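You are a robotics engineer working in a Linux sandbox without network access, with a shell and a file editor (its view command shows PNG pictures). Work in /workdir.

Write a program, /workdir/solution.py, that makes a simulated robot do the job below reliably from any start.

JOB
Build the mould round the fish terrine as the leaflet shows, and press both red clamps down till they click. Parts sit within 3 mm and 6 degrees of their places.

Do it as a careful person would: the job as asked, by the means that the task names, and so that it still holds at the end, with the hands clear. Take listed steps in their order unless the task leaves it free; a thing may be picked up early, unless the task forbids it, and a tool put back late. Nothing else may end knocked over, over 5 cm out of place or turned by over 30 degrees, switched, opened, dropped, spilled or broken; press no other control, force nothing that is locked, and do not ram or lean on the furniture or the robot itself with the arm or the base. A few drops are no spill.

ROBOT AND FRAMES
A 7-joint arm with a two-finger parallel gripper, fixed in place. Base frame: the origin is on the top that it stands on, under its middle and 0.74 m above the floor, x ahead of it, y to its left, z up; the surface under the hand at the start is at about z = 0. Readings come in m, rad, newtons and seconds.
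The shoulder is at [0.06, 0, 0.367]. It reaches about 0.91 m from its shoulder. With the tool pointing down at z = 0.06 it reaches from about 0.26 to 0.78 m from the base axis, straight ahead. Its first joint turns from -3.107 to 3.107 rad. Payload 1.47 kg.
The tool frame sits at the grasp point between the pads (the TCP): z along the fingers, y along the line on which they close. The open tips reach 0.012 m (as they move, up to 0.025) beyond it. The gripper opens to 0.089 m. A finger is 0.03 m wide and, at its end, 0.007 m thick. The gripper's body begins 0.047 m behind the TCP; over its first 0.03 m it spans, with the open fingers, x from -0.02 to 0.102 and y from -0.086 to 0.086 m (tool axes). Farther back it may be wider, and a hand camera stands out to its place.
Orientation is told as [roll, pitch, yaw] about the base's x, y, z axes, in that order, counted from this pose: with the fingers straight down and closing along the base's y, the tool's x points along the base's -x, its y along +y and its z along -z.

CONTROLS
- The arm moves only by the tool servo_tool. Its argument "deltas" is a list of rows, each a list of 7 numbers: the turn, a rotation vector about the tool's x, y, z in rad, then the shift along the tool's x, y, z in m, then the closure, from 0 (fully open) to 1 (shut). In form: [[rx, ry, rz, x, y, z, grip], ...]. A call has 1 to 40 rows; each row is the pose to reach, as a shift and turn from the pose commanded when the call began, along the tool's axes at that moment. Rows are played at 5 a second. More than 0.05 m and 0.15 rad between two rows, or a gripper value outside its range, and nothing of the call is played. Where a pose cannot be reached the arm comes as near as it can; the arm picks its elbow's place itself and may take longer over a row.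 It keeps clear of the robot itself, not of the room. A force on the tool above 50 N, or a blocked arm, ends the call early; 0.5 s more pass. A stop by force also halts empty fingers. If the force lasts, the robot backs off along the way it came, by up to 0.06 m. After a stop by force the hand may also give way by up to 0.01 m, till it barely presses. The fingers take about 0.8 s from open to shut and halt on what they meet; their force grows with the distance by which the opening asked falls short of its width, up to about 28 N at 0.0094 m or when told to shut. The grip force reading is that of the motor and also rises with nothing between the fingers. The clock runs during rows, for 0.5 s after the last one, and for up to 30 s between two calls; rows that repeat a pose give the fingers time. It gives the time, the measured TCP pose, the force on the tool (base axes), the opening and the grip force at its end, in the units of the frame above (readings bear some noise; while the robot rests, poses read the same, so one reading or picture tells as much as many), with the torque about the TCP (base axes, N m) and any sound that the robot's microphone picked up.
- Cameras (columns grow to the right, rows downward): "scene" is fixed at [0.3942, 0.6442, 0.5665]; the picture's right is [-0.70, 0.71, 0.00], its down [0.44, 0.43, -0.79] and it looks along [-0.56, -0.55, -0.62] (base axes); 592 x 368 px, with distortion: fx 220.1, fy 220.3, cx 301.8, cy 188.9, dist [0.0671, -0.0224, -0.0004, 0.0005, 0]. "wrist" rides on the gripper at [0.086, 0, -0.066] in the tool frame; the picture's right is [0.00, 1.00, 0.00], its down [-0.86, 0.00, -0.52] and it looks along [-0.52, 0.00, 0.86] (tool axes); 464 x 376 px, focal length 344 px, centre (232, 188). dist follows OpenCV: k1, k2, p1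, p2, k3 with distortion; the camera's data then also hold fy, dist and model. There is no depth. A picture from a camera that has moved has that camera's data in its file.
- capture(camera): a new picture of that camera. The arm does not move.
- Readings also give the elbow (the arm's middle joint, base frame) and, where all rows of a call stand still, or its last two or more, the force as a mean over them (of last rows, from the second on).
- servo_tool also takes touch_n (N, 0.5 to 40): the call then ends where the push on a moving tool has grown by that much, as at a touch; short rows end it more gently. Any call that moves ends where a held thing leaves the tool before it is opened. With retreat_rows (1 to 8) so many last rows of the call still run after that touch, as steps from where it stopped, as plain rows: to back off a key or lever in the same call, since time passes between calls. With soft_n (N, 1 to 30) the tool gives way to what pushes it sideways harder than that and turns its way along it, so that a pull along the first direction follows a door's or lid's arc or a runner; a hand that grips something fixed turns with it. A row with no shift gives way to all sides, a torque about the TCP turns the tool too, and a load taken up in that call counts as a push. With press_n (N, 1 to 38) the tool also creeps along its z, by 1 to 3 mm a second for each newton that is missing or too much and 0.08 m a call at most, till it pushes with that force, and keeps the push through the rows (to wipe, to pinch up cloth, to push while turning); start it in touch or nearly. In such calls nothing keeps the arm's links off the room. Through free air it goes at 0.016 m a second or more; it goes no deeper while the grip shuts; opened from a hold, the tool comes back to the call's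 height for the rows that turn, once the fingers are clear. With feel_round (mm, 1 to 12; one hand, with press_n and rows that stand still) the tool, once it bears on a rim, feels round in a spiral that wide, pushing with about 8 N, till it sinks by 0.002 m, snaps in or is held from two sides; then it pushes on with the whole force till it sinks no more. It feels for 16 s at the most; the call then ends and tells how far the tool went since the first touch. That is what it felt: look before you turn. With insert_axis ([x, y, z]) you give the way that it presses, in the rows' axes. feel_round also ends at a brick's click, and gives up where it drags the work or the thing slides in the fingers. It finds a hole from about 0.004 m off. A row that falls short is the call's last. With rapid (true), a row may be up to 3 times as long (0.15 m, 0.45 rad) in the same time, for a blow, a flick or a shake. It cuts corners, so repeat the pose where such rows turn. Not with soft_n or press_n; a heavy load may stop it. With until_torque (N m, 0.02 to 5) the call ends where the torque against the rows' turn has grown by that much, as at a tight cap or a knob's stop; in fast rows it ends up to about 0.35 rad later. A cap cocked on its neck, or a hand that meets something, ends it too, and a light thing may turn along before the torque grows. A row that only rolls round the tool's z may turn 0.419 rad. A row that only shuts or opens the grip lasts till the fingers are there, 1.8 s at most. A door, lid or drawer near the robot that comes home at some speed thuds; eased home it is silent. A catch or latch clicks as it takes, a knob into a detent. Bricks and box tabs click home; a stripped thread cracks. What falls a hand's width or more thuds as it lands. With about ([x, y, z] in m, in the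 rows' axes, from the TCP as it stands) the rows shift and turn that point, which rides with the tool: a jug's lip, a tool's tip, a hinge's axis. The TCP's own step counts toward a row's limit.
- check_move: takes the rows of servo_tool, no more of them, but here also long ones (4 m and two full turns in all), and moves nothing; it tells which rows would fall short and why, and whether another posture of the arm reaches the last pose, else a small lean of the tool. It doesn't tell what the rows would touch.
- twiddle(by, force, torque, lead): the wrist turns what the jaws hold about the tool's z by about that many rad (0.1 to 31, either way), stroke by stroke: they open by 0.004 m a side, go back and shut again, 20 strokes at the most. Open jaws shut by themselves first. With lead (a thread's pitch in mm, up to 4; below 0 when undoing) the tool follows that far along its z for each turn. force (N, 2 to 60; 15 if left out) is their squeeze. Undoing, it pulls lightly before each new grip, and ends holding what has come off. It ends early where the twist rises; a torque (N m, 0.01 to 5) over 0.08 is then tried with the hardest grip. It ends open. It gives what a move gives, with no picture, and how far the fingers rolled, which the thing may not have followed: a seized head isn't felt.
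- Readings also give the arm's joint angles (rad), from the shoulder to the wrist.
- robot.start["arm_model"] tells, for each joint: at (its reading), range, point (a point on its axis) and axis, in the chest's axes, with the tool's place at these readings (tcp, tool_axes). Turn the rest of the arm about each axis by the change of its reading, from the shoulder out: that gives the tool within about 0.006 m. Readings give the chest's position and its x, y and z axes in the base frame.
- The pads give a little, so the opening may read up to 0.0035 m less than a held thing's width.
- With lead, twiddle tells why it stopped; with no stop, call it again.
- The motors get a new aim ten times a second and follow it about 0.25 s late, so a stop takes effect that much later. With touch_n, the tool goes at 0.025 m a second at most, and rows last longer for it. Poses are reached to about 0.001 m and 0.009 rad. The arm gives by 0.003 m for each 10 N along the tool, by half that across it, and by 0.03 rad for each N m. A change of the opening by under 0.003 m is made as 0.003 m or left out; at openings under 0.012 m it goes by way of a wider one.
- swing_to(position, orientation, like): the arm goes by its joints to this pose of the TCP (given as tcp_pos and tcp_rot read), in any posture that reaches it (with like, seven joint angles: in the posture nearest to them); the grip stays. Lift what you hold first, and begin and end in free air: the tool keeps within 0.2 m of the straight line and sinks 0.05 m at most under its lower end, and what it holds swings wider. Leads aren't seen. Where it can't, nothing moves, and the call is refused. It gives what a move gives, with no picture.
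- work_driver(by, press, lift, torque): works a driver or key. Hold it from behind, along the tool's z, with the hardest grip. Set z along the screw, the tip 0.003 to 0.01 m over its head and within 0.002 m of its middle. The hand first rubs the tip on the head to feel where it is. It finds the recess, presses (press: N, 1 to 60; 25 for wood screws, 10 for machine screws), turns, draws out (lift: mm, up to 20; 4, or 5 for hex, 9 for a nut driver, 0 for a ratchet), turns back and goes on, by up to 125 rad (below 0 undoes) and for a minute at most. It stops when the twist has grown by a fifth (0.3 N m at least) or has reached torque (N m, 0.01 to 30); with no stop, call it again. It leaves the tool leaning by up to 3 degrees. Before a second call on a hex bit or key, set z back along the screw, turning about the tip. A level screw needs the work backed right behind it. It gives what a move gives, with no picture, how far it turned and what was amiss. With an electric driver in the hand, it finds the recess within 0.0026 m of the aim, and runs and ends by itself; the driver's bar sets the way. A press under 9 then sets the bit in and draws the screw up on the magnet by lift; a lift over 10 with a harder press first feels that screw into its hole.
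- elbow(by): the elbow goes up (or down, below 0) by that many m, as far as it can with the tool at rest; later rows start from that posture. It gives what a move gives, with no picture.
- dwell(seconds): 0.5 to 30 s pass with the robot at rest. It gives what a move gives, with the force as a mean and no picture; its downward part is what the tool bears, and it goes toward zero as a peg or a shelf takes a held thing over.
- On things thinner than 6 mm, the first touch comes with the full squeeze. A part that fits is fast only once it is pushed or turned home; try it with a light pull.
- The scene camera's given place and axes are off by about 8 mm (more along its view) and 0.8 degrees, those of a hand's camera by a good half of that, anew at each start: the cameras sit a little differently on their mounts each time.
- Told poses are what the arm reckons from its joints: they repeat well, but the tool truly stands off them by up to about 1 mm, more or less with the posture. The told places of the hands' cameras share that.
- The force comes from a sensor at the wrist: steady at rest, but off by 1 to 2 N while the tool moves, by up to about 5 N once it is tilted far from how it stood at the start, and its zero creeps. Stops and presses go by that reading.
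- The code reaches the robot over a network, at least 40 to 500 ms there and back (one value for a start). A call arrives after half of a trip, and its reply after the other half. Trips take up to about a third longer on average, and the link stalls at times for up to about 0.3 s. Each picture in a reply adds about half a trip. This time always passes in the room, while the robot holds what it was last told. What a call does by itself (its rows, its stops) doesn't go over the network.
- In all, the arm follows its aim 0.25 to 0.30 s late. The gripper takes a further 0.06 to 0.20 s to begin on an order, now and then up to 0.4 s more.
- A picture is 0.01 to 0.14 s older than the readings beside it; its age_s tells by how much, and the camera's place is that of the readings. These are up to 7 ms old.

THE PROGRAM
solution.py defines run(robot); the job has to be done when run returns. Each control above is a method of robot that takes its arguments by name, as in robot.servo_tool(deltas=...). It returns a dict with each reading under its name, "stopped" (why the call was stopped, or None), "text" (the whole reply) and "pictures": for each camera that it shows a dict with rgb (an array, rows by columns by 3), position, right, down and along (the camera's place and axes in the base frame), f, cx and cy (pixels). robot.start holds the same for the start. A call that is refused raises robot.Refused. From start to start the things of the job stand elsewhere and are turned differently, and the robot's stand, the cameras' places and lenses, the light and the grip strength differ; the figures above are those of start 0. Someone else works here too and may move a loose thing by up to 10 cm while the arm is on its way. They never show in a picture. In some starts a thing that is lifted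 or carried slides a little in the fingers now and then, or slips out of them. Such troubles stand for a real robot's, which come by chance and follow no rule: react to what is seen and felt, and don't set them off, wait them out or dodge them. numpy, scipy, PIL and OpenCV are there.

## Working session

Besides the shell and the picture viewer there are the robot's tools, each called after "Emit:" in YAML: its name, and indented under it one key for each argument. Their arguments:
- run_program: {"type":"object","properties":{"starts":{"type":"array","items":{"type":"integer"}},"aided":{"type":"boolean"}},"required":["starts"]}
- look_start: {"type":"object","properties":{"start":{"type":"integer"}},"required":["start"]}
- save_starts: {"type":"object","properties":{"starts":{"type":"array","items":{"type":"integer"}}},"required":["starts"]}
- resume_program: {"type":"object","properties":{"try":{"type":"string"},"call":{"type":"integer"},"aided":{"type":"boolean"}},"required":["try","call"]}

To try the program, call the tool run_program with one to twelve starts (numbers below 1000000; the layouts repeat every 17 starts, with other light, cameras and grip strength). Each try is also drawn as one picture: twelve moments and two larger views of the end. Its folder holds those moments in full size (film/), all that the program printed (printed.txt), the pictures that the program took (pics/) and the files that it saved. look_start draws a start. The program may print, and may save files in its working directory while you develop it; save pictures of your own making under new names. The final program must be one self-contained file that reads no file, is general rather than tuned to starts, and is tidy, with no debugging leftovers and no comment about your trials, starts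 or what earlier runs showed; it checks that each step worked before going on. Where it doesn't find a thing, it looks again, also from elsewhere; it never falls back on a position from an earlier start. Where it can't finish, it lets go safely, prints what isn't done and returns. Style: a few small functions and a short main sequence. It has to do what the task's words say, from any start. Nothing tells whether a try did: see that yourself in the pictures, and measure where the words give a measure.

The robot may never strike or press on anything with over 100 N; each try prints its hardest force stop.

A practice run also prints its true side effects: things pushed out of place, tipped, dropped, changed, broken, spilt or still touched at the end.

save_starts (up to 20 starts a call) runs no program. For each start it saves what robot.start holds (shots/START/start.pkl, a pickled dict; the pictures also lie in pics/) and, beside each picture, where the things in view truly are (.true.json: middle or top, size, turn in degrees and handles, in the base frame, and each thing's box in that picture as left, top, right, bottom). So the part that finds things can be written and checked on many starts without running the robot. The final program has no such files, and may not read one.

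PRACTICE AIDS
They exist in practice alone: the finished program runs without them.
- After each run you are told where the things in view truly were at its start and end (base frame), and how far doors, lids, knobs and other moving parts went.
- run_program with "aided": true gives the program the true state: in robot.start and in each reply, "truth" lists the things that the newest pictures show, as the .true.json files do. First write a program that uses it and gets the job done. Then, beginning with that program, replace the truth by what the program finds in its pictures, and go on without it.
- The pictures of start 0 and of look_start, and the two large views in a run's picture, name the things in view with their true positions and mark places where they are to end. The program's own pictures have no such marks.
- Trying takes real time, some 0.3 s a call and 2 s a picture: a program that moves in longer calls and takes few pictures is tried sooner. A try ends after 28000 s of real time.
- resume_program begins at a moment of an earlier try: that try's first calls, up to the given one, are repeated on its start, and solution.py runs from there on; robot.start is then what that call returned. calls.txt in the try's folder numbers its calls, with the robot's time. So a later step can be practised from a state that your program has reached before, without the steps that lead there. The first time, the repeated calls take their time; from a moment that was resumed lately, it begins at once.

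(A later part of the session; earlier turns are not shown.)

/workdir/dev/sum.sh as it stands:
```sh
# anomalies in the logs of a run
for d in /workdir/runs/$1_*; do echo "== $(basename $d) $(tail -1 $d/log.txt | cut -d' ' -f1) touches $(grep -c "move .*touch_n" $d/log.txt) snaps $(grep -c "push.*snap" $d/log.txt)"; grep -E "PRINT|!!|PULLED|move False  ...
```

```bash
cd /workdir; sh dev/sum.sh 022 140; echo; tail -14 runs/022_start4/log.txt | cut -c1-150; echo; tail -22 runs/022_start13/log.txt | cut -c1-130
```

```text
== 022_start13 [67|475s] touches 9 snaps 0
[29|136s] PULLED [ 0.0289 -0.0332]
[57|377s] !! NOT SEATED end plate [-0.0303 -0.0858  0.      0.      0.      1.5689] err [-85.5  30.2   0. ] 89.8 tilt 0.0/0
[67|475s] PRINT Stopped: the end plate does not stay where it was seen. Not done: end plate, end plate, pressing board, clamp, clamp.
== 022_start15 [91|592s] touches 14 snaps 0
[26|126s]   move False {'speed': 0.06} [-0.      0.0001 -0.0674] 0.0506 row 6: the held thing left the tool; th None
[26|126s] PRINT the terrine slipped out; trying again
[71|518s]   move False {'speed': 0.06} [-0.0002 -0.0004 -0.0489] 0.0 row 7: the held thing left the tool; th None
[71|518s] PRINT the clamp slipped out; trying again
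[91|592s] PRINT Stopped: the clamp is not to be seen. Not done: clamp, clamp.
== 022_start19 [64|462s] touches 10 snaps 0
[26|118s]   move False {'speed': 0.06} [-0.0003  0.0006 -0.0556] 0.05 row 7: the held thing left the tool; th None
[26|118s] PRINT the terrine slipped out; trying again
[36|205s]   move False {'speed': 0.06} [ 0.0001 -0.0003 -0.0696] 0.0 row 6: the held thing left the tool; th None
[36|205s] PRINT the long plate slipped out; trying again
[54|364s]   move False {} [ 0.0323 -0.0121 -0.0003] 0.0 row 13: the held thing left the tool; t thud
[54|364s] PRINT the end plate slipped out; trying again
[64|462s] PRINT Stopped: the end plate does not stay where it was seen. Not done: end plate, end plate, pressing board, clamp, clamp.
== 022_start3 [95|839s] touches 27 snaps 2
[29|159s] PULLED [ 0.044  -0.0004]
[81|675s] PRINT the clamp did not go in; trying again
== 022_start4 [96|730s] touches 21 snaps 0
[29|137s] PULLED [ 0.0169 -0.017 ]
[36|201s] !! NOT SEATED terrine [0.0088 0.0007 0.     0.     0.     0.0068] err [ 1.2 -0.1  0. ] 0.3 tilt 0.0/0
[81|588s] PRINT the fingers met something at the clamp; trying again
[84|616s] PRINT the fingers met something at the clamp; trying again
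[87|643s] PRINT the fingers met something at the clamp; trying again
[90|671s] PRINT the fingers met something at the clamp; trying again
[93|700s] PRINT the fingers met something at the clamp; trying again
[96|728s] PRINT the fingers met something at the clamp; trying again
[96|730s] PRINT Stopped: the clamp does not come to sit in its place. Not done: clamp, clamp.
== 022_start6 [102|898s] touches 18 snaps 0
[29|166s] PULLED [ 0.0323 -0.0298]
[36|239s] !! NOT SEATED terrine [-0.0008  0.0013 -0.      0.      0.      0.0084] err [-0.3  0.8 -0. ] 0.6 tilt 0.0/0
[43|301s] !! NOT SEATED terrine [-0.0001  0.0012  0.      0.      0.      0.0181] err [-1.3  0.5  0. ] 1.1 tilt 0.0/0
[78|644s] !! NOT SEATED end plate [-0.0295  0.0571  0.0054  0.1157 -0.0551  1.4839] err [50.  31.9 -1.6] 85.1 tilt 6.7/0
[87|731s] !! NOT SEATED end plate [-0.0342  0.1033  0.0016  0.1067 -0.0052  1.521 ] err [-70.9  31.4   4.3] 87.2 tilt 5.5/0
[92|792s]   move False {'speed': 0.06} [-0.0003 -0.0001 -0.038 ] 0.0 row 7: the held thing left the tool; th None
[92|792s] PRINT the end plate slipped out; trying again
[102|898s] PRINT Stopped: the end plate does not stay where it was seen. Not done: end plate, pressing board, clamp, clamp.

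[92|690s]     fit clamp 2 0.6 [ 0.3058 -0.1679  0.0037] 0.764 0.104
[93|698s]     fit clamp 1 0.49 [ 0.3061 -0.168   0.0037] 0.764 0.104
[93|698s] approach clamp err [-0.1  0.8 -1.2] -0.2 tilt 5.9/6 lean -0.0 [-0.4 -0.1 -0.2  2.7  0.   0.6 -1.4]
[93|700s]   move False {'touch_n': 4} [-0.0005  0.0001  0.0155] 0.0356 row 2: the force on the tool changed by None
[93|700s] PRINT the fingers met something at the clamp; trying again
[93|707s]   ways [1.3 1.5 1.6] 2.0
[95|718s]     fit clamp 2 0.34 [ 0.3107 -0.1724  0.004 ] 0.803 0.0
[95|718s]     fit clamp 2 0.45 [ 0.3122 -0.1741  0.004 ] 0.761 0.0
[95|718s]     fit clamp 2 0.59 [ 0.306  -0.1676  0.0042] 0.765 0.105
[96|726s]     fit clamp 1 0.51 [ 0.3063 -0.1679  0.0041] 0.765 0.105
[96|726s] approach clamp err [ 0.   0.8 -0.7] -0.3 tilt 6.0/6 lean -0.0 [-0.4 -0.1 -0.2  2.7  0.   0.6 -1.4]
[96|728s]   move False {'touch_n': 4} [ 0.0001 -0.0004  0.0154] 0.0348 row 2: the force on the tool changed by None
[96|728s] PRINT the fingers met something at the clamp; trying again
[96|730s] PRINT Stopped: the clamp does not come to sit in its place. Not done: clamp, clamp.

[57|377s] !! NOT SEATED end plate [-0.0303 -0.0858  0.      0.      0.      1.5689] err [-85.5  30.2   0. ] 89.8 tilt 0.0/0
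[57|383s]   ways [1.3 1.7 2.4] 4.5
[59|398s]     fit end plate 2 0.19 [0.3506 0.0252 0.016 ] 2.156 0.0
[59|398s]     fit end plate 2 0.59 [0.3232 0.1103 0.016 ] 0.644 0.0
[59|398s]     fit end plate 2 0.61 [0.3228 0.1116 0.0147] 0.64 0.008
[59|404s]   ways [0.8 1.1 2. ] 2.3
[61|416s]     fit end plate 2 0.49 [0.3226 0.1104 0.016 ] 0.649 0.0
[61|416s]     fit end plate 2 0.66 [0.3584 0.0122 0.016 ] 2.212 0.0
[61|416s]     fit end plate 2 0.71 [0.3585 0.0035 0.0185] 2.315 0.154
[61|421s]   ways [1.2 1.7 2.4] 4.7
[63|437s]     fit end plate 2 0.13 [0.3614 0.011  0.016 ] 2.157 0.0
[63|437s]     fit end plate 2 0.53 [0.3233 0.1101 0.016 ] 0.644 0.0
[63|437s]     fit end plate 2 0.59 [0.3234 0.1095 0.014 ] 0.662 0.055
[63|442s]   ways [0.8 1.1 2. ] 2.2
[65|454s]     fit end plate 2 0.47 [0.3224 0.1103 0.016 ] 0.65 0.0
[65|454s]     fit end plate 2 0.61 [0.3488 0.025  0.016 ] 2.212 0.0
[65|454s]     fit end plate 2 0.65 [0.3281 0.0379 0.0195] 2.298 0.195
[65|460s]   ways [1.3 1.7 2.4] 4.5
[67|475s]     fit end plate 2 0.31 [0.3476 0.0224 0.016 ] 2.154 0.0
[67|475s]     fit end plate 2 0.59 [0.3234 0.1101 0.016 ] 0.644 0.0
[67|475s]     fit end plate 2 0.6 [0.3237 0.1099 0.0145] 0.649 0.035
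[67|475s] PRINT Stopped: the end plate does not stay where it was seen. Not done: end plate, end plate, pressing board, clamp, cla
```

```bash
cd /workdir; ls; ls dev; wc -l dev/p1_arm.py dev/p2_eye.py dev/p3_job.py dev/dbg.py; cat dev/p1_arm.py
```

```text
dev
pics
runs
shots
solution.py
start0
tools_montage.py
v
build.sh
col.py
data.py
dbg.py
fit0.py
k1.py
k2.py
k3.py
lay.py
lay2.py
lib0.py
m1.py
m2.py
m3.py
mounts.pkl
p1_arm.py
p2_eye.py
p3_job.py
show.py
sum.sh
t1.py
t2.py
t3.py
t4.py
t5.py
t6.py
t7.py
t8.py
t9.py
x0.npy
x1.npy
x2.py
x4.py
x_job1.py
x_job2.py
x_job3.py
  182 dev/p1_arm.py
  283 dev/p2_eye.py
  394 dev/p3_job.py
   58 dev/dbg.py
  917 total
"""Builds the terrine mould: terrine, long plates, end plates, pressing board, clamps."""
from dataclasses import dataclass
from itertools import product

import cv2
import numpy as np
from scipy.spatial.transform import Rotation


class Trouble(Exception):
    """A step did not work."""


# ---------------------------------------------------------------- poses (4 x 4)

def shift(x=0.0, y=0.0, z=0.0):
    pose = np.eye(4)
    pose[:3, 3] = x, y, z
    return pose


def turn(x=0.0, y=0.0, z=0.0):
    pose = np.eye(4)
    pose[:3, :3] = Rotation.from_rotvec([x, y, z]).as_matrix()
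    return pose


def nudge(six):
    return shift(*six[:3]) @ turn(*six[3:])


def offset(a, b):
    """Shift and rotation vector from pose a to pose b, along a's axes."""
    step = inv(a) @ b
    return np.r_[step[:3, 3], Rotation.from_matrix(step[:3, :3]).as_rotvec()]


def apply(pose, points):
    return points @ np.swapaxes(pose[..., :3, :3], -1, -2) + pose[..., None, :3, 3]


def at_height(pose, z):
    return shift(z=z - pose[2, 3]) @ pose


def heading(pose):
    return np.arctan2(pose[1, 0], pose[0, 0])


inv, norm = np.linalg.inv, np.linalg.norm
DOWN = turn(y=np.pi)                                    # fingers straight down
CAMERA_TILT = 0.542                                     # hand camera's axis from the tool's
CAMERA = shift(0.086, 0, -0.066) @ turn(y=-CAMERA_TILT) @ turn(z=np.pi / 2)
FULL_OPENING = 0.089


def tip_reach(opening):
    """How far the finger tips stand beyond the TCP."""
    return np.interp(opening, [0, 0.018, 0.036, 0.053, 0.071, 0.089],
                     [0.0245, 0.0253, 0.0244, 0.0221, 0.0183, 0.0123])


# ---------------------------------------------------------------- the arm

class Kinematics:
    """The arm's model, to choose postures clear of the joints' ends with the elbow up."""

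    def __init__(self, start):
        model, chest = start["arm_model"], np.array(start["chest position"])
        self.at, self.range = np.array(model["at"]), np.array(model["range"])
        self.axes = model["axis"] / norm(model["axis"], axis=1, keepdims=True)
        self.points = np.vstack([model["point"], model["tcp"]]) + chest
        self.tool = np.array(model["tool_axes"]).T
        self.shoulder = self.points[0]

    def forward(self, q):
        """Joint points (the TCP last), joint axes and tool axes for rows of joint angles."""
        rot = np.tile(np.eye(3), (len(q), 1, 1))
        points, axes = [np.tile(self.shoulder, (len(q), 1))], []
        for j, axis in enumerate(self.axes):
            axes.append(rot @ axis)
            rot = rot @ Rotation.from_rotvec(np.outer(q[:, j] - self.at[j], axis)).as_matrix()
            points.append(points[-1] + rot @ (self.points[j + 1] - self.points[j]))
        return np.stack(points, 1), np.stack(axes, 1), rot @ self.tool

    def follow(self, q, pose, rounds):
        """Moves rows of joint angles to the pose by least joint motion; also gives their miss."""
        for _ in range(rounds):
            points, axes, rot = self.forward(q)
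            twist = Rotation.from_matrix(pose[:3, :3] @ rot.transpose(0, 2, 1)).as_rotvec()
            miss = np.c_[pose[:3, 3] - points[:, 7], 0.3 * twist]
            jac = np.concatenate([np.cross(axes, points[:, 7:] - points[:, :7]), 0.3 * axes], 2)
            gram = jac.transpose(0, 2, 1) @ jac + 2e-5 * np.eye(6)
            step = (jac @ np.linalg.solve(gram, miss[..., None]))[..., 0]
            q = q + step / np.maximum(1, 2 * abs(step).max(1, keepdims=True))
        return q, norm(miss, axis=1)

    def strain(self, q):
        """Grows as joints near their ends and as the elbow stands out behind or sideways."""
        room = np.minimum(q - self.range[:, 0], self.range[:, 1] - q)
        room[:, 3] = np.minimum(2.5 * room[:, 3], q[:, 3] - 0.45)
        points = self.forward(q)[0] - self.shoulder
        ahead = points[:, 7, :2] / norm(points[:, 7, :2], axis=1, keepdims=True)
        elbow = points[:, 3, :2]
        astray = norm(elbow - ahead * np.maximum(0, (elbow * ahead).sum(1))[:, None], axis=1)
        return ((np.maximum(0, 0.5 - room) / 0.35) ** 4).sum(1) + (astray / 0.12) ** 4 + astray

    def plan(self, path, near):
        """The best joint angles to begin a path of poses with, and what the path costs."""
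        bearing = np.arctan2(*(path[-1][:2, 3] - self.shoulder[:2])[::-1])
        q = np.array([[bearing - a, 0.2, a, 2.2, b, c, d] for a, (b, c), d in product(
            (0, -0.4, 0.4, -0.9, 0.9), ((0, 0.7), (-1.2, 0.3), (1.2, 0.3), (-1.2, -0.2), (1.2, -0.2)),
            (-2, 0, 2))])
        q, worst = self.follow(q, path[-1], 20)
        q[:, 6] = (q[:, 6] + np.pi) % (2 * np.pi) - np.pi
        cost, travel = self.strain(q), 0
        for a, b in zip(path[::-1], path[-2::-1]):
            for part in (0.25, 0.5, 0.75, 1):
                before, (q, miss) = q, self.follow(q, a @ nudge(part * offset(a, b)), 4)
                cost, worst = np.maximum(cost, self.strain(q)), np.maximum(worst, miss)
                travel = travel + abs(q - before).max(1)
        cost += 1e3 * (worst > 0.001) + 0.3 * travel + 0.1 * abs(q[:, 4]) + 0.02 * abs(q - near).sum(1)
        return q[cost.argmin()], cost.min()


class Arm:
    """Moves the tool and keeps track of the pose last commanded."""

    def __init__(self, robot):
        self.robot, self.model = robot, Kinematics(robot.start)
        self.opening, self.heard = FULL_OPENING, ""
        self.note(robot.start)
        self.aim = self.pose

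    def note(self, reply):
        self.reply = reply
        rot = np.eye(4)
        rot[:3, :3] = Rotation.from_euler("xyz", reply["tcp_rot"]).as_matrix()
        self.pose = shift(*reply["tcp_pos"]) @ rot @ DOWN
        self.joints = np.array(reply["joint angles"])
        self.heard += str(reply.get("heard", ""))
        return reply

    def row(self, pose):
        six = offset(self.aim, pose)
        return [*map(float, six[3:]), *map(float, six[:3]), float(1 - self.opening / FULL_OPENING)]

    def move(self, pose, speed=0.1, **options):
        """Goes straight to the pose; False if something ended the move early."""
        six = offset(self.aim, pose)
        count = int(np.clip(5 * max(norm(six[:3]) / speed, norm(six[3:]) / 0.4) + 1, 1, 38))
        rows = [self.row(self.aim @ nudge(six * k / count)) for k in range(1, count + 1)]
        stopped = self.note(self.robot.servo_tool(deltas=rows + rows[-1:], **options))["stopped"]
        self.aim = self.pose if stopped or "soft_n" in options or "press_n" in options else pose
        return not stopped

    def swing(self, pose, joints=None):
        """Goes by the joints, through free air; False if the arm doesn't get there."""
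        if joints is None:
            joints = self.model.plan([pose], self.joints)[0]
        angles = Rotation.from_matrix((pose @ DOWN)[:3, :3]).as_euler("xyz")
        try:
            reply = self.robot.swing_to(position=pose[:3, 3].tolist(), orientation=angles.tolist(), like=joints.tolist())
        except self.robot.Refused:
            return False
        stopped = self.note(reply)["stopped"]
        self.aim = self.pose if stopped else pose
        return not stopped

    def reaches(self, pose):
        """Whether the robot's own body leaves room for the hand at this pose."""
        text = self.robot.check_move(deltas=[self.row(pose)])["text"]
        return "fall short" not in text or "another posture" in text

    def jaws(self, opening):
        self.opening = opening
        return self.note(self.robot.servo_tool(deltas=[self.row(self.aim)] * 4))["opening"]

    def push(self, newtons):
        self.note(self.robot.servo_tool(deltas=[self.row(self.aim)] * 10, press_n=newtons))
        self.aim = self.pose
```

```bash
cd /workdir; cat dev/p2_eye.py
```

```text
# ---------------------------------------------------------------- what things look like

# Hue (OpenCV's 0 to 180), its tolerance, and the ranges of saturation and value.
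COLOURS = dict(green=(40, 14, (55, 255), (35, 255)), wood=(16, 7, (55, 255), (45, 255)),
               red=(0, 7, (85, 255), (40, 255)), blue=(107, 10, (65, 255), (35, 255)),
               black=(0, 90, (0, 110), (0, 115)), steel=(0, 90, (0, 62), (45, 255)))
AXES = np.eye(3)


def box_edges(middle, size, radius=0.0):
    """Rows of (point, direction, normal, normal, radius) along the rounded edges of a box."""
    half, rows = np.array(size) / 2 - radius, []
    for along, s, t in product(range(3), (-1, 1), (-1, 1)):
        a, b = s * AXES[(along + 1) % 3], t * AXES[(along + 2) % 3]
        count = round(1.4 * np.sqrt(half[along] / 0.0005))
        rows += [np.r_[middle + (a + b + AXES[along] * ((2 * k + 1) / count - 1)) * half,
                       AXES[along], a, b, radius] for k in range(count)]
    return rows


def ring_edges(middle, radius, count=12):
    """The same rows round the top rim of an upright cylinder."""
    outward = [np.array([np.cos(a), np.sin(a), 0]) for a in np.arange(count) * 2 * np.pi / count]
    return [np.r_[middle + radius * out, np.cross(AXES[2], out), AXES[2], out, 0] for out in outward]


def spaced(half, count=1):
    """Even steps from -half to half, the middle one first."""
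    return sorted(np.linspace(-half, half, 2 * count + 1), key=abs)


def spots(colour, xs, ys, zs):
    return [(colour, point) for point in product(xs, ys, zs)]


def table_round(length, width):
    return (spots("blue", spaced(0.45 * length, 2), (-width / 2 - 0.011, width / 2 + 0.011), [0.012])
            + spots("blue", (-length / 2 - 0.011, length / 2 + 0.011), spaced(0.4 * width), [0.012]))


class Shape:
    """A thing as boxes, edges and coloured spots: x along it, z up, the origin under its middle."""

    def __init__(self, name, boxes, paint, sharp=lambda x, y, z: True, rings=()):
        self.name, self.boxes = name, boxes
        self.edges = np.array([row for box in boxes for row in box_edges(*box) if sharp(*abs(row[:3]))]
                              + [row for ring in rings for row in ring_edges(*ring)])
        self.colours = np.array([list(COLOURS).index(colour) for colour, _ in paint])
        self.spots = np.array([point for _, point in paint], float)
        self.half = np.max([np.add(np.abs(box[0]), np.divide(box[1], 2)) for box in boxes], axis=0)
        self.top = shift(z=self.edges[:, 2].max())

    def moved(self, poses, nudges):
        """The poses after shifts and turns about the middle of the thing's top."""
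        return poses @ self.top @ nudges @ inv(self.top)

    def covers(self, pose):
        return [(pose @ shift(*box[0]), np.array(box[1])) for box in self.boxes]


def plate(name, length, colour, slot_x, mouth_z):
    ear = length / 2 - slot_x - 0.0027
    pieces = (0, 2 * slot_x - 0.0054), ((length - ear) / 2, ear), ((ear - length) / 2, ear)
    return Shape(name, [((x, 0, 0.033), (size, 0.004, 0.066)) for x, size in pieces],
                 spots(colour, spaced(0.4 * length, 2), [0], (0.05, 0.036, 0.062)),
                 lambda x, y, z: z > 0.008 and (abs(x - slot_x) > 0.003 or abs(z - mouth_z) < 0.032))


def rack(name, length, width):
    return Shape(name, [((0, 0, 0.006), (length, width, 0.012), 0.0015)],
                 spots("steel", spaced(0.44 * length), (-0.44 * width, 0.44 * width), [0.004])
                 + table_round(length, width),
                 lambda x, y, z: z > 0.01 and (x < 0.43 * length or y < 0.43 * width))


SLAB, PLINTH = ((0, 0, 0.008), (0.219, 0.129, 0.0156), 0.001), ((0, 0, 0.0215), (0.1608, 0.0553, 0.01), 0.0005)
SOCKETS = [(socket, 0.0085) for socket in product((-0.05, 0.05), (-0.052, 0.052), [0.032])]
BASE_PAINT = spots("steel", spaced(0.1, 2), spaced(0.055), [0.016]) + table_round(0.22, 0.13)
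BARE_BASE = Shape("mould base", [SLAB, PLINTH], BASE_PAINT, lambda x, y, z: z > 0.0255 or 0.0145 < z < 0.015, SOCKETS)
BASE = Shape("mould base", [SLAB], BASE_PAINT, lambda x, y, z: z > 0.0145, SOCKETS)
TRAY, DRAINER = rack("tray", 0.25, 0.27), rack("drainer", 0.25, 0.23)
TERRINE = Shape("terrine", [((0, 0, 0.025), (0.157, 0.0526, 0.05), 0.0045), ((0, 0, 0.025), (0.157, 0.047, 0.0446))],
                spots("green", spaced(0.07, 3), spaced(0.018), [0.05]), lambda x, y, z: z > 0.0454 and (x > 0.078 or x < 0.073 and y < 0.023))
LONG_PLATE = plate("long plate", 0.194, "steel", 0.084, 0.066)
END_PLATE = plate("end plate", 0.092, "black", 0.031, 0)
BOARD = Shape("pressing board", [((0, 0, 0.005), (0.16, 0.055, 0.01), 0.001),
                                 ((0, 0, 0.023), (0.024, 0.024, 0.026), 0.012)],
              spots("wood", spaced(0.072, 3), (-0.02, 0.02), [0.01]), lambda x, y, z: z < 0.01)
CLAMP = Shape("clamp", [((0, 0, 0.086), (0.1215, 0.0136, 0.014), 0.0022)]
              + [((x, 0, 0.04), (0.006, 0.006, 0.079), 0.0029) for x in (-0.052, 0.052)],
              spots("red", spaced(0.054, 4), [0], [0.088]), lambda x, y, z: not 0.062 < z < 0.08)


def finger_covers(tool, opening):
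    """Boxes round the two fingers."""
    tip = tip_reach(opening)
    return [(tool @ shift(0, sign * (opening + thick) / 2, (end - 0.03) / 2), np.array([wide, thick, end + 0.03]))
            for wide, thick, end in ((0.032, 0.009, tip + 0.001), (0.036, 0.02, tip - 0.022), (0.04, 0.043, tip - 0.036))
            for sign in (-1, 1)]


# ---------------------------------------------------------------- finding things in pictures

RANDOM = np.random.default_rng(0)


class View:
    """A picture of the hand camera, with its colours and its distances to edges by direction."""

    def __init__(self, picture, fingers):
        self.fingers, self.told = fingers, shift(*picture["position"])
        self.told[:3, :3] = Rotation.from_matrix(
            np.column_stack([picture["right"], picture["down"], picture["along"]])).as_matrix()
        self.focus, self.middle = picture["f"], np.array([picture["cx"], picture["cy"]]) - 0.5
        self.rgb = picture["rgb"].astype(np.float32)
        smooth = cv2.GaussianBlur(picture["rgb"], (0, 0), 0.9)
        h, s, v = cv2.split(cv2.cvtColor(smooth, cv2.COLOR_RGB2HSV).astype(int))
        self.colours = np.array([(abs((h - hue + 90) % 180 - 90) <= width) & (s >= s0) & (s <= s1)
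                                 & (v >= v0) & (v <= v1) for hue, width, (s0, s1), (v0, v1) in COLOURS.values()])
        dx, dy = (cv2.Sobel(smooth, cv2.CV_32F, *d) for d in ((1, 0), (0, 1)))
        across = 0.5 * np.arctan2((2 * dx * dy).sum(2), (dx * dx - dy * dy).sum(2))
        edges = cv2.Canny(smooth, 18, 36, L2gradient=True) > 0
        self.distance = np.array([cv2.distanceTransform(
            np.uint8(~(edges & (abs(np.cos(across - a)) < 0.3))), cv2.DIST_L2, 3) for a in np.arange(12) * np.pi / 12])

    def set_up(self, mount, covers=()):
        """Takes up the camera's true place on its mount, and how deep it sees past the covers."""
        self.camera = self.told @ mount
        height, width = self.rgb.shape[:2]
        rays = np.array([*(np.mgrid[0.5:height:2, 0.5:width:2][::-1] - self.middle[:, None, None]) / self.focus])
        rays = np.float32([*rays, np.ones_like(rays[0])])
        depth = np.full(rays.shape[1:], 9.0)
        for pose, size in [*self.fingers, *covers]:
            local = inv(pose) @ self.camera
            ends = (np.outer((-0.5, 0.5), size) - local[:3, 3])[..., None, None] / (np.tensordot(local[:3, :3], rays, 1) + 1e-9)
            enter, leave = ends.min(0).max(0), ends.max(0).min(0)
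            depth = np.where((enter > 0) & (enter < leave), np.minimum(depth, enter + 0.005), depth)
        self.depth = cv2.resize(cv2.erode(depth, np.ones((3, 3))), (width, height), interpolation=cv2.INTER_NEAREST)
        self.depth[:3] = self.depth[-3:] = self.depth[:, :3] = self.depth[:, -3:] = 0
        return self

    def pixels(self, points):
        return points[..., :2] / np.maximum(points[..., 2:], 0.01) * self.focus + self.middle

    def sees(self, points):
        """The nearest row and column of points in the camera's frame, and whether they show."""
        pixels = self.pixels(points)
        u, v = (np.clip(pixels[..., k] + 0.5, 0, self.depth.shape[1 - k] - 1).astype(int) for k in (0, 1))
        return v, u, (points[..., 2] > 0.01) & (points[..., 2] < self.depth[v, u])

    def outline(self, edges, poses):
        """Edges at these poses: points in the camera's frame, directions in the picture, which face it."""
        local = (inv(self.camera) @ poses).astype(np.float32)
        point, along, a, b, radius = np.split(edges.astype(np.float32), (3, 6, 9, 12), 1)
        sight = -local[..., None, :3, 3] @ local[..., :3, :3] - point
        front_a, front_b = (np.einsum("...k,...k", sight, normal)[..., None] for normal in (a, b))
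        bulge = (a * abs(front_b) + b * abs(front_a)) / (np.hypot(front_a, front_b) + 1e-9)
        point, along = apply(local, point + radius * bulge), along @ np.swapaxes(local[..., :3, :3], -1, -2)
        facing = (front_a * front_b < 0) | ((front_a > 0) & (radius < 0.0015))
        return point, along[..., :2] * point[..., 2:] - point[..., :2] * along[..., 2:], facing[..., 0]

    def match(self, shape, pose, reach):
        """The shape's edges that show, where the picture has each, its normal and its contrast."""
        points, along, shows = self.outline(shape.edges, pose)
        shows &= self.sees(points)[2]
        at, along = self.pixels(points[shows]), along[shows] / norm(along[shows], axis=1, keepdims=True)
        normal, steps = along[:, ::-1] * (1, -1), np.arange(-reach - 1, reach + 1.1, 0.25)
        if not len(at):
            return shape.edges[shows], at, normal, at[:, 0]
        line = at[:, None] + steps[:, None] * normal[:, None]
        profile = sum(cv2.remap(self.rgb, np.float32(line + k * along[:, None]), None, cv2.INTER_CUBIC,
                                borderMode=cv2.BORDER_REPLICATE) for k in (-2, -1, 0, 1, 2)) / 5
        slope, steps = norm(profile[:, 6:] - profile[:, :-6], axis=2), steps[4:-4]
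        left, mid, right = slope[:, :-2], slope[:, 1:-1], slope[:, 2:]
        peaks = np.sqrt(mid) * (mid > left) * (mid >= right)
        best = np.arange(len(at)), (peaks * np.exp(-0.5 * (steps / reach) ** 2)).argmax(1)
        fine = 0.125 * (left - right)[best] / np.minimum((left - 2 * mid + right)[best], -1e-6)
        found = at + (steps[best[1]] + fine.clip(-0.25, 0.25))[:, None] * normal
        return shape.edges[shows], found, normal, peaks[best] ** 2


def rate(views, shape, poses, blur):
    """How well each pose fits the views (0 to 1), with edges up to blur metres off."""
    edges = shape.edges[np.linspace(0, len(shape.edges) - 1, int(np.clip(0.4 / blur, 50, 150))).astype(int)]
    hits, edge_count, painted, spot_count = 0, 0.15 * len(edges), 0, 0.1 * len(shape.spots)
    for view in views:
        points, along, facing = view.outline(edges, poses)
        v, u, shows = view.sees(points)
        direction = np.rint(np.arctan2(along[..., 1], along[..., 0]) * 12 / np.pi).astype(int) % 12
        reach = 1.5 + blur * view.focus / np.maximum(points[..., 2], 0.1)
        hits = hits + (np.maximum(0, 1 - view.distance[direction, v, u] / reach) * (facing & shows)).sum(1)
        edge_count = edge_count + (facing & shows).sum(1)
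        v, u, shows = view.sees(apply(inv(view.camera) @ poses, shape.spots))
        painted, spot_count = painted + (view.colours[shape.colours, v, u] & shows).sum(1), spot_count + shows.sum(1)
    return hits / edge_count * np.minimum(1, 1.25 * painted / spot_count) ** 2


def scatter(shape, poses, spread, count):
    """Poses at random within the spread (three shifts, three turns) of the given ones."""
    six = RANDOM.uniform(-1, 1, (count, 6)) * spread
    nudges = np.tile(np.eye(4), (count, 1, 1))
    nudges[:, :3, 3], nudges[:, :3, :3] = six[:, :3], Rotation.from_rotvec(six[:, 3:]).as_matrix()
    return shape.moved(poses[np.arange(count) % len(poses)], nudges)


def guesses(views, shape, middle, radius, taken=()):
    """Upright poses round a point, wherever the pictures show the shape's colours, but for those taken."""
    steps = np.arange(-radius, radius, 0.008)
    places = np.array([shift(x, y) for x in steps for y in steps if np.hypot(x, y) < radius]) @ shift(*middle)
    for other in taken:
        places = places[(abs((inv(other) @ places)[:, :2, 3]) > shape.half[:2] + 0.02).any(1)]
    found = []
    for angle in np.arange(18) * np.pi / 18:
        poses, painted, seen = places @ turn(z=angle), 0, 0
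        for view in views:
            v, u, shows = view.sees(apply(inv(view.camera) @ poses, shape.spots[::2]))
            painted, seen = painted + (view.colours[shape.colours[::2], v, u] & shows).sum(1), seen + shows.sum(1)
        found.append(poses[painted > 0.6 * seen + 1])
    return np.concatenate(found)


def search(views, shape, poses, spread):
    """Narrows many poses down to the few that fit the views best."""
    for scale, keep in ((1, 200), (0.6, 60), (0.35, 20), (0.2, 8), (0.1, 3)):
        ratings = np.concatenate([rate(views, shape, poses[k:k + 1000], 0.008 * scale)
                                  for k in range(0, len(poses), 1000)])
        order = np.argsort(-ratings)
        cells = np.unique(np.rint(poses[order, :3, 3] / (0.008 * scale)), axis=0, return_index=True)[1]
        best = poses[order[np.sort(cells)[:keep]]]
        poses = np.concatenate([best, scatter(shape, best, spread * scale, 800 + 10 * len(best))])
    return best


def refine(views, shape, pose, give, play=(0,) * 6):
    """Fits the shape's edges to the views, as far as give lets its pose and play the camera's mount.

    Gives the pose and the change of the mount.
    """
    give = np.r_[give, play]
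    x, free = np.zeros(12), np.flatnonzero(give)

    def seen_as(view, y):
        return view.camera @ inv(view.camera @ nudge(y[6:])) @ shape.moved(pose, nudge(y[:6]))

    def misses(y, found):
        return np.concatenate([((view.pixels(view.outline(edges, seen_as(view, y))[0]) - at) * normal).sum(1)
                               for view, (edges, at, normal, _) in zip(views, found)])

    for reach in (6, 4, 3, 2, 2):
        found = [view.match(shape, seen_as(view, x), reach) for view in views]
        contrast, miss = np.concatenate([f[3] for f in found]), misses(x, found)
        slopes = np.array([(misses(x + 5e-4 * np.eye(12)[k], found) - miss) / 5e-4 * give[k] for k in free]).T
        for _ in range(4):
            weight = (contrast > 8) * np.minimum(1, contrast / 40) / (1 + (4 * miss / reach) ** 2) / 2
            step = -np.linalg.solve(slopes.T * weight @ slopes + np.eye(len(free)),
                                    slopes.T @ (weight * miss) + x[free] / give[free])
            x[free] += step * give[free]
            miss = miss + slopes @ step
    return shape.moved(pose, nudge(x[:6])), nudge(x[6:])


def fit(views, shape, poses, give):
    """The best of these poses once refined, and its rating."""
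    poses = np.array([refine(views, shape, pose, give)[0] for pose in poses])
    ratings = rate(views, shape, poses, 0.001)
    return poses[ratings.argmax()], ratings.max()


LEVEL = np.array([0.006, 0.006, 0, 0, 0, 0.1])          # how a guess at a thing standing level may be off
ASKEW = np.array([0.006, 0.006, 0.012, 0.12, 0.12, 0.1])


def find(views, shape, *trials):
    """Tries (poses, spread) pairs; a later one counts only if it fits clearly better. Gives a pose or None."""
    best, needed = None, 0.2
    for poses, spread in trials:
        if len(poses):
            pose, rating = fit(views, shape, search(views, shape, np.array(poses), spread), spread)
            if rating > needed:
                best, needed = pose, 1.15 * rating + 0.02
    return best
```

```bash
cd /workdir; cat dev/p3_job.py
```

```text
# ---------------------------------------------------------------- the parts and how to hold them

REST = 0.004                                            # floor of the tray and of the drainer
CARRY = 0.135                                           # underside of a part on its way
ALOFT = 0.3                                             # the empty hand on its way
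CLAMP_TOP = 0.111                                       # a clamp standing in its sockets, before the click


@dataclass
class Part:
    shape: Shape
    seats: list                 # its places, in the base's frame
    grip: float                 # height of the finger tips on it
    width: float                # its width between the pads
    wide: float                 # opening with which the fingers come down round it
    clear: float                # height over its seat down to which nothing is in its way
    play: float                 # how far from its seat it may end
    touch: float = 3.0          # force at which lowering it stops
    lead_in: float = 0.004      # from this far above its goal it finds its seat by itself
    floor: float = 0.0          # in the mould, the finger tips stay above this
    squeeze: float = 0.0        # opening asked for to hold it
    across: float = 0.0         # turn of the grip from square on
    slack: tuple = ()           # how it can slide in the fingers (three shifts, three turns)


CROSSWISE = turn(z=np.pi / 2)
PARTS = [
    Part(TERRINE, [shift(z=0.026)], grip=0.016, width=0.053, wide=0.066, clear=0.025, play=0.0016,
         lead_in=0.006, squeeze=0.0503, slack=(0.015, 0.001, 0.035, 0, 0.5, 0)),
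    Part(LONG_PLATE, [shift(0, y, 0.016) for y in (0.0313, -0.0313)],
         grip=0.046, width=0.004, wide=0.03, clear=0.078, play=0.002, floor=0.0775),
    Part(END_PLATE, [shift(x, 0, 0.016) @ CROSSWISE for x in (0.084, -0.084)],
         grip=0.042, width=0.004, wide=0.03, clear=0.085, play=0.003, touch=5, lead_in=0.008, floor=0.0775),
    Part(BOARD, [shift(z=0.076)], grip=0.016, width=0.024, wide=0.045, clear=0.025, play=0.003,
         across=np.pi / 2, slack=(0.001, 0.004, 0.008, 0.1, 0, 0.15)),
    Part(CLAMP, [shift(x, 0, 0.018) @ CROSSWISE for x in (0.05, -0.05)], grip=0.072, width=0.014, wide=0.035,
         clear=0.03, play=0.003, touch=8, lead_in=0.009, floor=0.088, slack=(0, 0.001, 0.008, 0.05, 0, 0)),
]


class Mishap(Trouble):
    """A part was missed or has left the fingers; it can be looked for and taken again."""


def grasp_of(part, flip, lean):
    """The tool's pose in a part's frame, leaning about the middle of the pads' touch."""
    return (shift(z=part.grip + 0.01) @ turn(z=part.across + flip) @ turn(y=lean)
            @ DOWN @ shift(z=0.01 - tip_reach(part.width)))


def above_floor(part, tool):
    """The tool's pose, raised until the fingers keep clear of what lies in the mould."""
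    lowest = tool[2, 3] - tip_reach(part.width) * abs(tool[2, 2]) - 0.015 * abs(tool[2, 0])
    return shift(z=max(0, part.floor - lowest)) @ tool


def eased(pose):
    """The pose, drawn toward the distance from the shoulder at which the arm moves freely."""
    out = pose[:2, 3] - (0.06, 0)
    return shift(*out / norm(out) * np.clip(np.clip(norm(out), 0.3, 0.6) - norm(out), -0.12, 0.12)) @ pose


def level(pose):
    return shift(*pose[:3, 3]) @ turn(z=heading(pose))


def lookouts(pose, grasp):
    """Two poses of the tool from which the camera sees a part from its two sides."""
    return [level(pose) @ turn(z=angle) @ grasp @ shift(x=0.035, z=-0.115) for angle in (-0.5, 0.5)]


def facing(pose, like):
    """The same pose of a symmetric part, turned end for end if that is nearer to the other."""
    return pose if pose[:3, 0] @ like[:3, 0] > 0 else pose @ turn(z=np.pi)


# ---------------------------------------------------------------- the job

class Bench:
    """The arm, and what it knows of the things in front of it."""

    def __init__(self, robot):
        self.robot, self.arm = robot, Arm(robot)
        self.mount, self.base = np.eye(4), None
        self.loose, self.built = [], []                 # (shape, pose) and (shape, seat)
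        self.pulled = False                             # whether the tray has been drawn back
        self.taken_at = None                            # the tool's pose where it took what it holds

    # looking

    def things(self):
        return self.loose + [(shape, self.base @ seat) for shape, seat in self.built]

    def in_mould(self, pose):
        return all(abs((inv(self.base) @ pose)[:2, 3]) < BASE.half[:2])

    def covers(self, *more):
        return [box for shape, pose in [*self.things(), *more] for box in shape.covers(pose)]

    def look(self):
        picture = self.robot.capture(camera="wrist")["pictures"]["wrist"]
        return View(picture, finger_covers(self.arm.pose, self.arm.reply["opening"])).set_up(self.mount, self.covers())

    def look_down(self, pose, z, angle):
        """Looks from above a place, with the hand turned by an angle from facing away from the arm."""
        x, y = pose[:2, 3]
        self.arm.swing(shift(x, y, z) @ turn(z=np.arctan2(y, x - 0.06) + np.pi + angle) @ DOWN)
        return self.look()

    def look_round(self, pose):
        self.rise()
        return [self.look_down(eased(pose), 0.37, angle) for angle in np.linspace(-2.6, 2.6, 6)]

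    def spot(self, views, shape, near, radius, height=REST):
        """Guesses at a thing near a place, leaving out its twin."""
        taken = [pose for other, pose in self.things() if other is shape]
        return guesses(views, shape, [*near[:2, 3], height], radius, taken)

    def seek(self, shape, near, radius, views=None, height=REST):
        """Finds a thing in these views, else looks round for it, also from other places."""
        for angle in (0, 0.4, -0.4):
            views = views or self.look_round(turn(z=angle) @ near)
            pose, views = find(views, shape, (self.spot(views, shape, near, radius, height), LEVEL)), None
            if pose is not None:
                return pose
        raise Trouble(f"the {shape.name} is not to be seen")

    def survey(self):
        """Finds the base, the camera's true place on its mount, and the loose parts."""
        self.base = self.seek(BARE_BASE, self.arm.pose, 0.55, height=0)
        views = self.look_round(self.base)
        self.base = self.seek(BARE_BASE, self.base, 0.12, views, height=0)
        close = [self.look_down(eased(self.base), 0.23, angle) for angle in (1.6, 0.8, 0, -0.8, -1.6)]
        for _ in range(4):
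            self.base, change = refine(views + close, BARE_BASE, self.base, 2 * LEVEL, [0.006] * 3 + [0.01] * 3)
            self.mount = self.mount @ change
            for view in views + close:
                view.set_up(self.mount)
        for shape in (TERRINE, BOARD, CLAMP, CLAMP):
            self.loose.append((shape, self.seek(shape, self.base, 0.5, views)))
        drainer = self.seek(DRAINER, self.base, 0.5, views, height=0)
        views = self.look_round(drainer)
        for shape in (END_PLATE, END_PLATE, LONG_PLATE, LONG_PLATE):
            self.loose.append((shape, self.seek(shape, drainer, 0.11, views)))

    def track_base(self, views, *more):
        """Measures the base anew, as far as it shows past the parts."""
        views = [view.set_up(self.mount, self.covers(*more)) for view in views]
        if sum(len(view.match(BASE, self.base, 2)[0]) for view in views) > 30:
            pose, rating = fit(views, BASE, [self.base], LEVEL / 3)
            if rating < 0.15:
                pose = find(views, BASE, (self.spot(views, BASE, self.base, 0.12, 0), LEVEL))
            self.base = self.base if pose is None else facing(pose, self.base)

    def examine(self, part, guess, grasp, height):
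        """Measures a part from both sides; gives its pose (None if it isn't there) and the views."""
        views = []
        for tool in lookouts(guess, grasp):
            self.arm.move(tool)
            if not views:
                self.arm.jaws(FULL_OPENING)
            views.append(self.look())
        poses = self.spot(views, part.shape, guess, 0.12, height)
        pose = find(views, part.shape, ([at_height(level(guess), height)], LEVEL / 3), (poses, LEVEL), (poses, ASKEW))
        return None if pose is None else facing(pose, guess), views

    def in_hand(self, view, part, grasp):
        """The pose of the part that the fingers hold."""
        meant, slack = self.arm.pose @ inv(grasp), np.array(part.slack)
        if not part.slack:
            return meant
        slid = scatter(part.shape, meant[None], slack, 6000)
        pose = find([view.set_up(self.mount)], part.shape, ([meant], (slack > 0) * ASKEW / 10),
                    (slid[slid[:, 2, 3] < meant[2, 3] + 0.001], slack / 6))
        return meant if pose is None else pose

    # moving

    def rise(self):
        """Lifts the empty hand clear of everything."""
        if self.arm.aim[2, 3] < 0.17:
            self.arm.move(at_height(self.arm.aim, 0.17))
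        if self.arm.aim[2, 3] < ALOFT - 0.01:
            self.arm.move(eased(at_height(self.arm.aim, ALOFT)))

    def crowded(self, tool):
        """Whether the hand's body would come near another part."""
        points = apply(inv(tool), np.vstack([apply(pose, shape.spots) for shape, pose in self.things()] + [[9, 9, 9]]))
        return ((abs(points[:, 0] - 0.04) < 0.08) & (abs(points[:, 1]) < 0.09) & (points[:, 2] < -0.035)).any()

    def easiest(self, tools):
        """Which of these poses the hand best comes down to, and the joints to begin with."""
        plans = [self.arm.model.plan([eased(at_height(tool, ALOFT)), tool], self.arm.joints) for tool in tools]
        best = np.argmin([cost for _, cost in plans])
        return tools[best], plans[best][0]

    def ways(self, part, pose, seat):
        """Ways to hold and move a part, the easiest for the arm first: (joints, grasp, seat)."""
        ways = []
        for flip, lean in product((0, np.pi), (0, -0.15, 0.15, -0.3, 0.3)):
            grasp = grasp_of(part, flip, lean)
            for way_round in (seat, seat @ turn(z=np.pi)):
                goal, lifted = self.base @ way_round, at_height(pose, CARRY)
                if abs(offset(pose, goal)[5]) < 2.4:
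                    path = [eased(at_height(pose @ grasp, ALOFT)), *lookouts(pose, grasp)]
                    path += [p @ grasp for p in (lifted, pose, lifted, eased(lifted), at_height(goal, CARRY), goal)]
                    joints, cost = self.arm.model.plan(path, self.arm.joints)
                    ways.append((cost + 4 * abs(lean) + 3 * self.crowded(pose @ grasp), joints, grasp, way_round))
        return [way[1:] for way in sorted(ways, key=lambda way: way[0])]

    def pull_tray(self, terrine, tool):
        """Draws the tray away from the robot's stand until the hand has room at the terrine."""
        tray = self.seek(TRAY, terrine, 0.13, height=0)
        tray = tray if (inv(tray) @ terrine)[1, 3] < 0 else tray @ turn(z=np.pi)
        need = next((d for d in np.arange(0.005, 0.04, 0.005) if self.arm.reaches(shift(*d * tray[:3, 1]) @ tool)), 0.04)
        pull = shift(*(need + 0.004) * tray[:3, 1])
        side = np.sign((inv(tray) @ self.base)[0, 3])
        rim, joints = self.easiest([tray @ shift(0.123 * side, 0.03, 0.007 + tip_reach(0)) @ turn(z=angle) @ DOWN
                                    for angle in (np.pi / 2, -np.pi / 2)])
        self.arm.jaws(0.024)
        if not (self.arm.swing(eased(at_height(rim, ALOFT)), joints) and self.arm.move(shift(z=0.12) @ rim)
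                and self.arm.move(shift(z=0.02) @ rim) and self.arm.move(rim, touch_n=5)):
            raise Mishap("the tray's rim is out of reach")
        if self.arm.jaws(0) > 0.001:
            self.arm.move(pull @ rim, speed=0.02)
            self.loose = [(shape, pose if shape in (LONG_PLATE, END_PLATE) else pull @ pose) for shape, pose in self.loose]
        self.arm.jaws(0.02)
        return pull @ terrine

    def reach_for(self, part, pose, ways):
        """Swings above a part for the first way that leaves the hand room, gripping higher if need be."""
        for up in np.arange(0, part.shape.half[2] - part.grip - 0.014, 0.005):
            for joints, grasp, seat in ways[:6]:
                tool = pose @ shift(z=up) @ grasp
                if self.arm.reaches(tool) and self.arm.swing(eased(at_height(tool, ALOFT)), joints):
                    return inv(pose) @ tool, seat
        raise Trouble(f"the {part.shape.name} is out of reach")

    def approach(self, part, guess, seat):
        """Brings the open hand just above a part; gives the part's pose, the grasp and the seat."""
        for _ in range(5):
            self.rise()
            self.arm.jaws(part.wide)
            ways = self.ways(part, guess, seat)
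            if part.shape is TERRINE and not self.pulled and not self.arm.reaches(guess @ ways[0][1]):
                self.pulled, guess = True, self.pull_tray(guess, guess @ ways[0][1])
                continue
            grasp, seat = self.reach_for(part, guess, ways)
            pose, views = self.examine(part, guess, grasp, seat[2, 3] if self.in_mould(guess) else REST)
            if pose is None:
                guess = self.seek(part.shape, guess, 0.2)
                continue
            step, guess = offset(guess, pose), pose
            if norm(step[:2]) < 0.02 and abs(step[5]) < 0.3:
                self.arm.jaws(part.wide)
                self.arm.move(shift(z=0.1) @ pose @ grasp)
                self.arm.move(shift(z=part.shape.half[2] - part.grip + 0.015) @ pose @ grasp)
                views.append(self.look())
                if fit(views[-1:], part.shape, [pose], LEVEL / 6)[1] > 0.12:
                    return refine(views, part.shape, pose, LEVEL / 3)[0], grasp, seat
        raise Trouble(f"the {part.shape.name} does not stay where it was seen")

    def carry(self, part, tool, **options):
        """Moves with a part in the fingers; False if something ended the move early."""
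        arrived = self.arm.move(tool, **options)
        if self.arm.reply["opening"] < part.squeeze + 0.001 or "left the tool" in str(self.arm.reply["stopped"]):
            self.taken_at = None
            raise Mishap(f"the {part.shape.name} slipped out")
        return arrived

    def pick(self, part, pose, grasp):
        """Takes a part and lifts it straight up; gives the grasp as it came about."""
        tool = pose @ grasp
        if self.in_mould(pose):
            tool = above_floor(part, tool)
        if not self.arm.move(tool, touch_n=4):
            raise Mishap(f"the fingers met something at the {part.shape.name}")
        opening = self.arm.jaws(part.squeeze)
        if opening < part.squeeze + 0.001 or abs(opening - part.width) > 0.0035:
            raise Mishap(f"the fingers missed the {part.shape.name}")
        self.taken_at, grasp = tool, inv(pose) @ tool
        self.carry(part, at_height(pose, CARRY) @ grasp, speed=0.06)
        self.carry(part, eased(at_height(level(pose), CARRY)) @ grasp)
        return grasp

    def align(self, part, seat, grasp):
        """Measures the held part and the base; gives the tool's goal and how far the part hangs below it."""
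        view = self.look()
        meant, held = self.arm.pose @ inv(grasp), self.in_hand(view, part, grasp)
        self.track_base([view], (part.shape, held))
        middle = shift(z=part.shape.half[2] / 2)
        slide = offset(meant @ middle, held @ middle)
        righted = np.r_[slide[:3], slide[3:].clip(-0.1, 0.1)]
        goal = self.base @ seat @ middle @ inv(nudge(righted)) @ inv(middle) @ grasp
        return goal, abs(slide - righted)[4] * part.shape.half[0]

    def put(self, part, seat, grasp):
        """Lowers the held part into its seat by touch and lets go; tries a little aside if it is blocked."""
        self.carry(part, at_height(self.base @ seat, CARRY) @ grasp)
        goal, droop = self.align(part, seat, grasp)
        self.carry(part, at_height(goal, self.arm.aim[2, 3]))
        for x, y in ((0, 0), (0, 0), (0, 1), (0, -1), (1, 0), (-1, 0)):
            self.carry(part, shift(z=part.clear + droop) @ goal)
            goal, droop = self.align(part, seat, grasp)
            goal = shift(*(self.base @ seat)[:3, :3] @ (0.002 * x, 0.0015 * y, 0)) @ goal
            self.carry(part, shift(z=part.clear + droop) @ goal)
            self.carry(part, above_floor(part, shift(z=-0.004) @ goal), touch_n=part.touch)
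            if self.arm.pose[2, 3] < above_floor(part, goal)[2, 3] + droop + part.lead_in:
                return self.release()
        self.put_back()
        raise Mishap(f"the {part.shape.name} did not go in")

    def release(self):
        self.taken_at = None
        self.arm.jaws(self.arm.reply["opening"] + 0.012)
        self.arm.move(shift(z=0.06) @ self.arm.aim)

    def put_back(self):
        """Sets whatever the hand holds down where it was taken."""
        if self.taken_at is not None:
            above = shift(z=CARRY) @ self.taken_at
            self.arm.move(at_height(self.arm.aim, above[2, 3]))
            self.arm.move(above)
            self.arm.move(self.taken_at, touch_n=3)
            self.release()

    def seated(self, part, seat, grasp):
        """Looks at a part just set down; gives its pose and whether it sits in its place."""
        pose, views = self.examine(part, self.base @ seat, grasp, seat[2, 3])
        if pose is None:
            return self.base @ seat, False
        self.track_base(views, (part.shape, pose))
        middle = shift(z=part.shape.half[2] / 2)
        miss = abs(offset(self.base @ seat @ middle, pose @ middle))
        aside = max(miss[0], miss[1] + miss[5] * part.shape.half[0] / 2)
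        return pose, aside < part.play and miss[2] < 0.003 and max(miss[3:]) < 0.08

    def install(self, part, seat):
        """Brings a loose part to its seat, anew after a slip or if it ends out of place."""
        index = min((k for k, (shape, _) in enumerate(self.loose) if shape is part.shape),
                    key=lambda k: norm(self.loose[k][1][:2, 3]))
        pose = self.loose.pop(index)[1]
        for _ in range(6):
            try:
                pose, grasp, seat = self.approach(part, pose, seat)
                grasp = self.pick(part, pose, grasp)
                self.put(part, seat, grasp)
                pose, sits = self.seated(part, seat, grasp)
                if sits:
                    self.built.append((part.shape, seat))
                    return
            except Mishap as mishap:
                print(f"{mishap}; trying again")
                self.arm.jaws(max(self.arm.reply["opening"] + 0.01, part.wide))
                if norm(self.arm.pose[:2, 3] - pose[:2, 3]) > 0.08:
                    pose = shift(*self.arm.pose[:2, 3], REST) @ turn(z=heading(pose))
        raise Trouble(f"the {part.shape.name} does not come to sit in its place")

    def press(self, seat):
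        """Presses a clamp down with the closed fingers until it clicks."""
        self.rise()
        self.arm.jaws(0)
        bar = at_height(self.base @ seat, CLAMP_TOP + tip_reach(0))
        top, joints = self.easiest([bar @ turn(z=k * np.pi / 2) @ DOWN for k in range(4)])
        if not (self.arm.swing(eased(at_height(top, ALOFT)), joints) and self.arm.move(shift(z=0.05) @ top)
                and self.arm.move(shift(z=0.008) @ top)):
            raise Trouble("a clamp is out of reach for pressing")
        self.arm.move(shift(z=-0.004) @ top, touch_n=3)
        for newtons in (18, 26, 34):
            self.arm.push(newtons)
            if "snap" in self.arm.heard:
                self.arm.move(shift(z=0.05) @ top)
                return
        raise Trouble("a clamp does not click")


def run(robot):
    bench = Bench(robot)
    steps = [(part, seat) for part in PARTS for seat in part.seats]
    try:
        bench.survey()
        while steps:
            part, seat = steps[0]
            bench.arm.heard = ""
            bench.install(part, seat)
            if part.shape is CLAMP:
                bench.press(seat)
            steps.pop(0)
    except (Trouble, robot.Refused) as trouble:
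        print(f"Stopped: {trouble}. Not done: {', '.join(part.shape.name for part, _ in steps)}.")
        bench.put_back()
    bench.rise()
```

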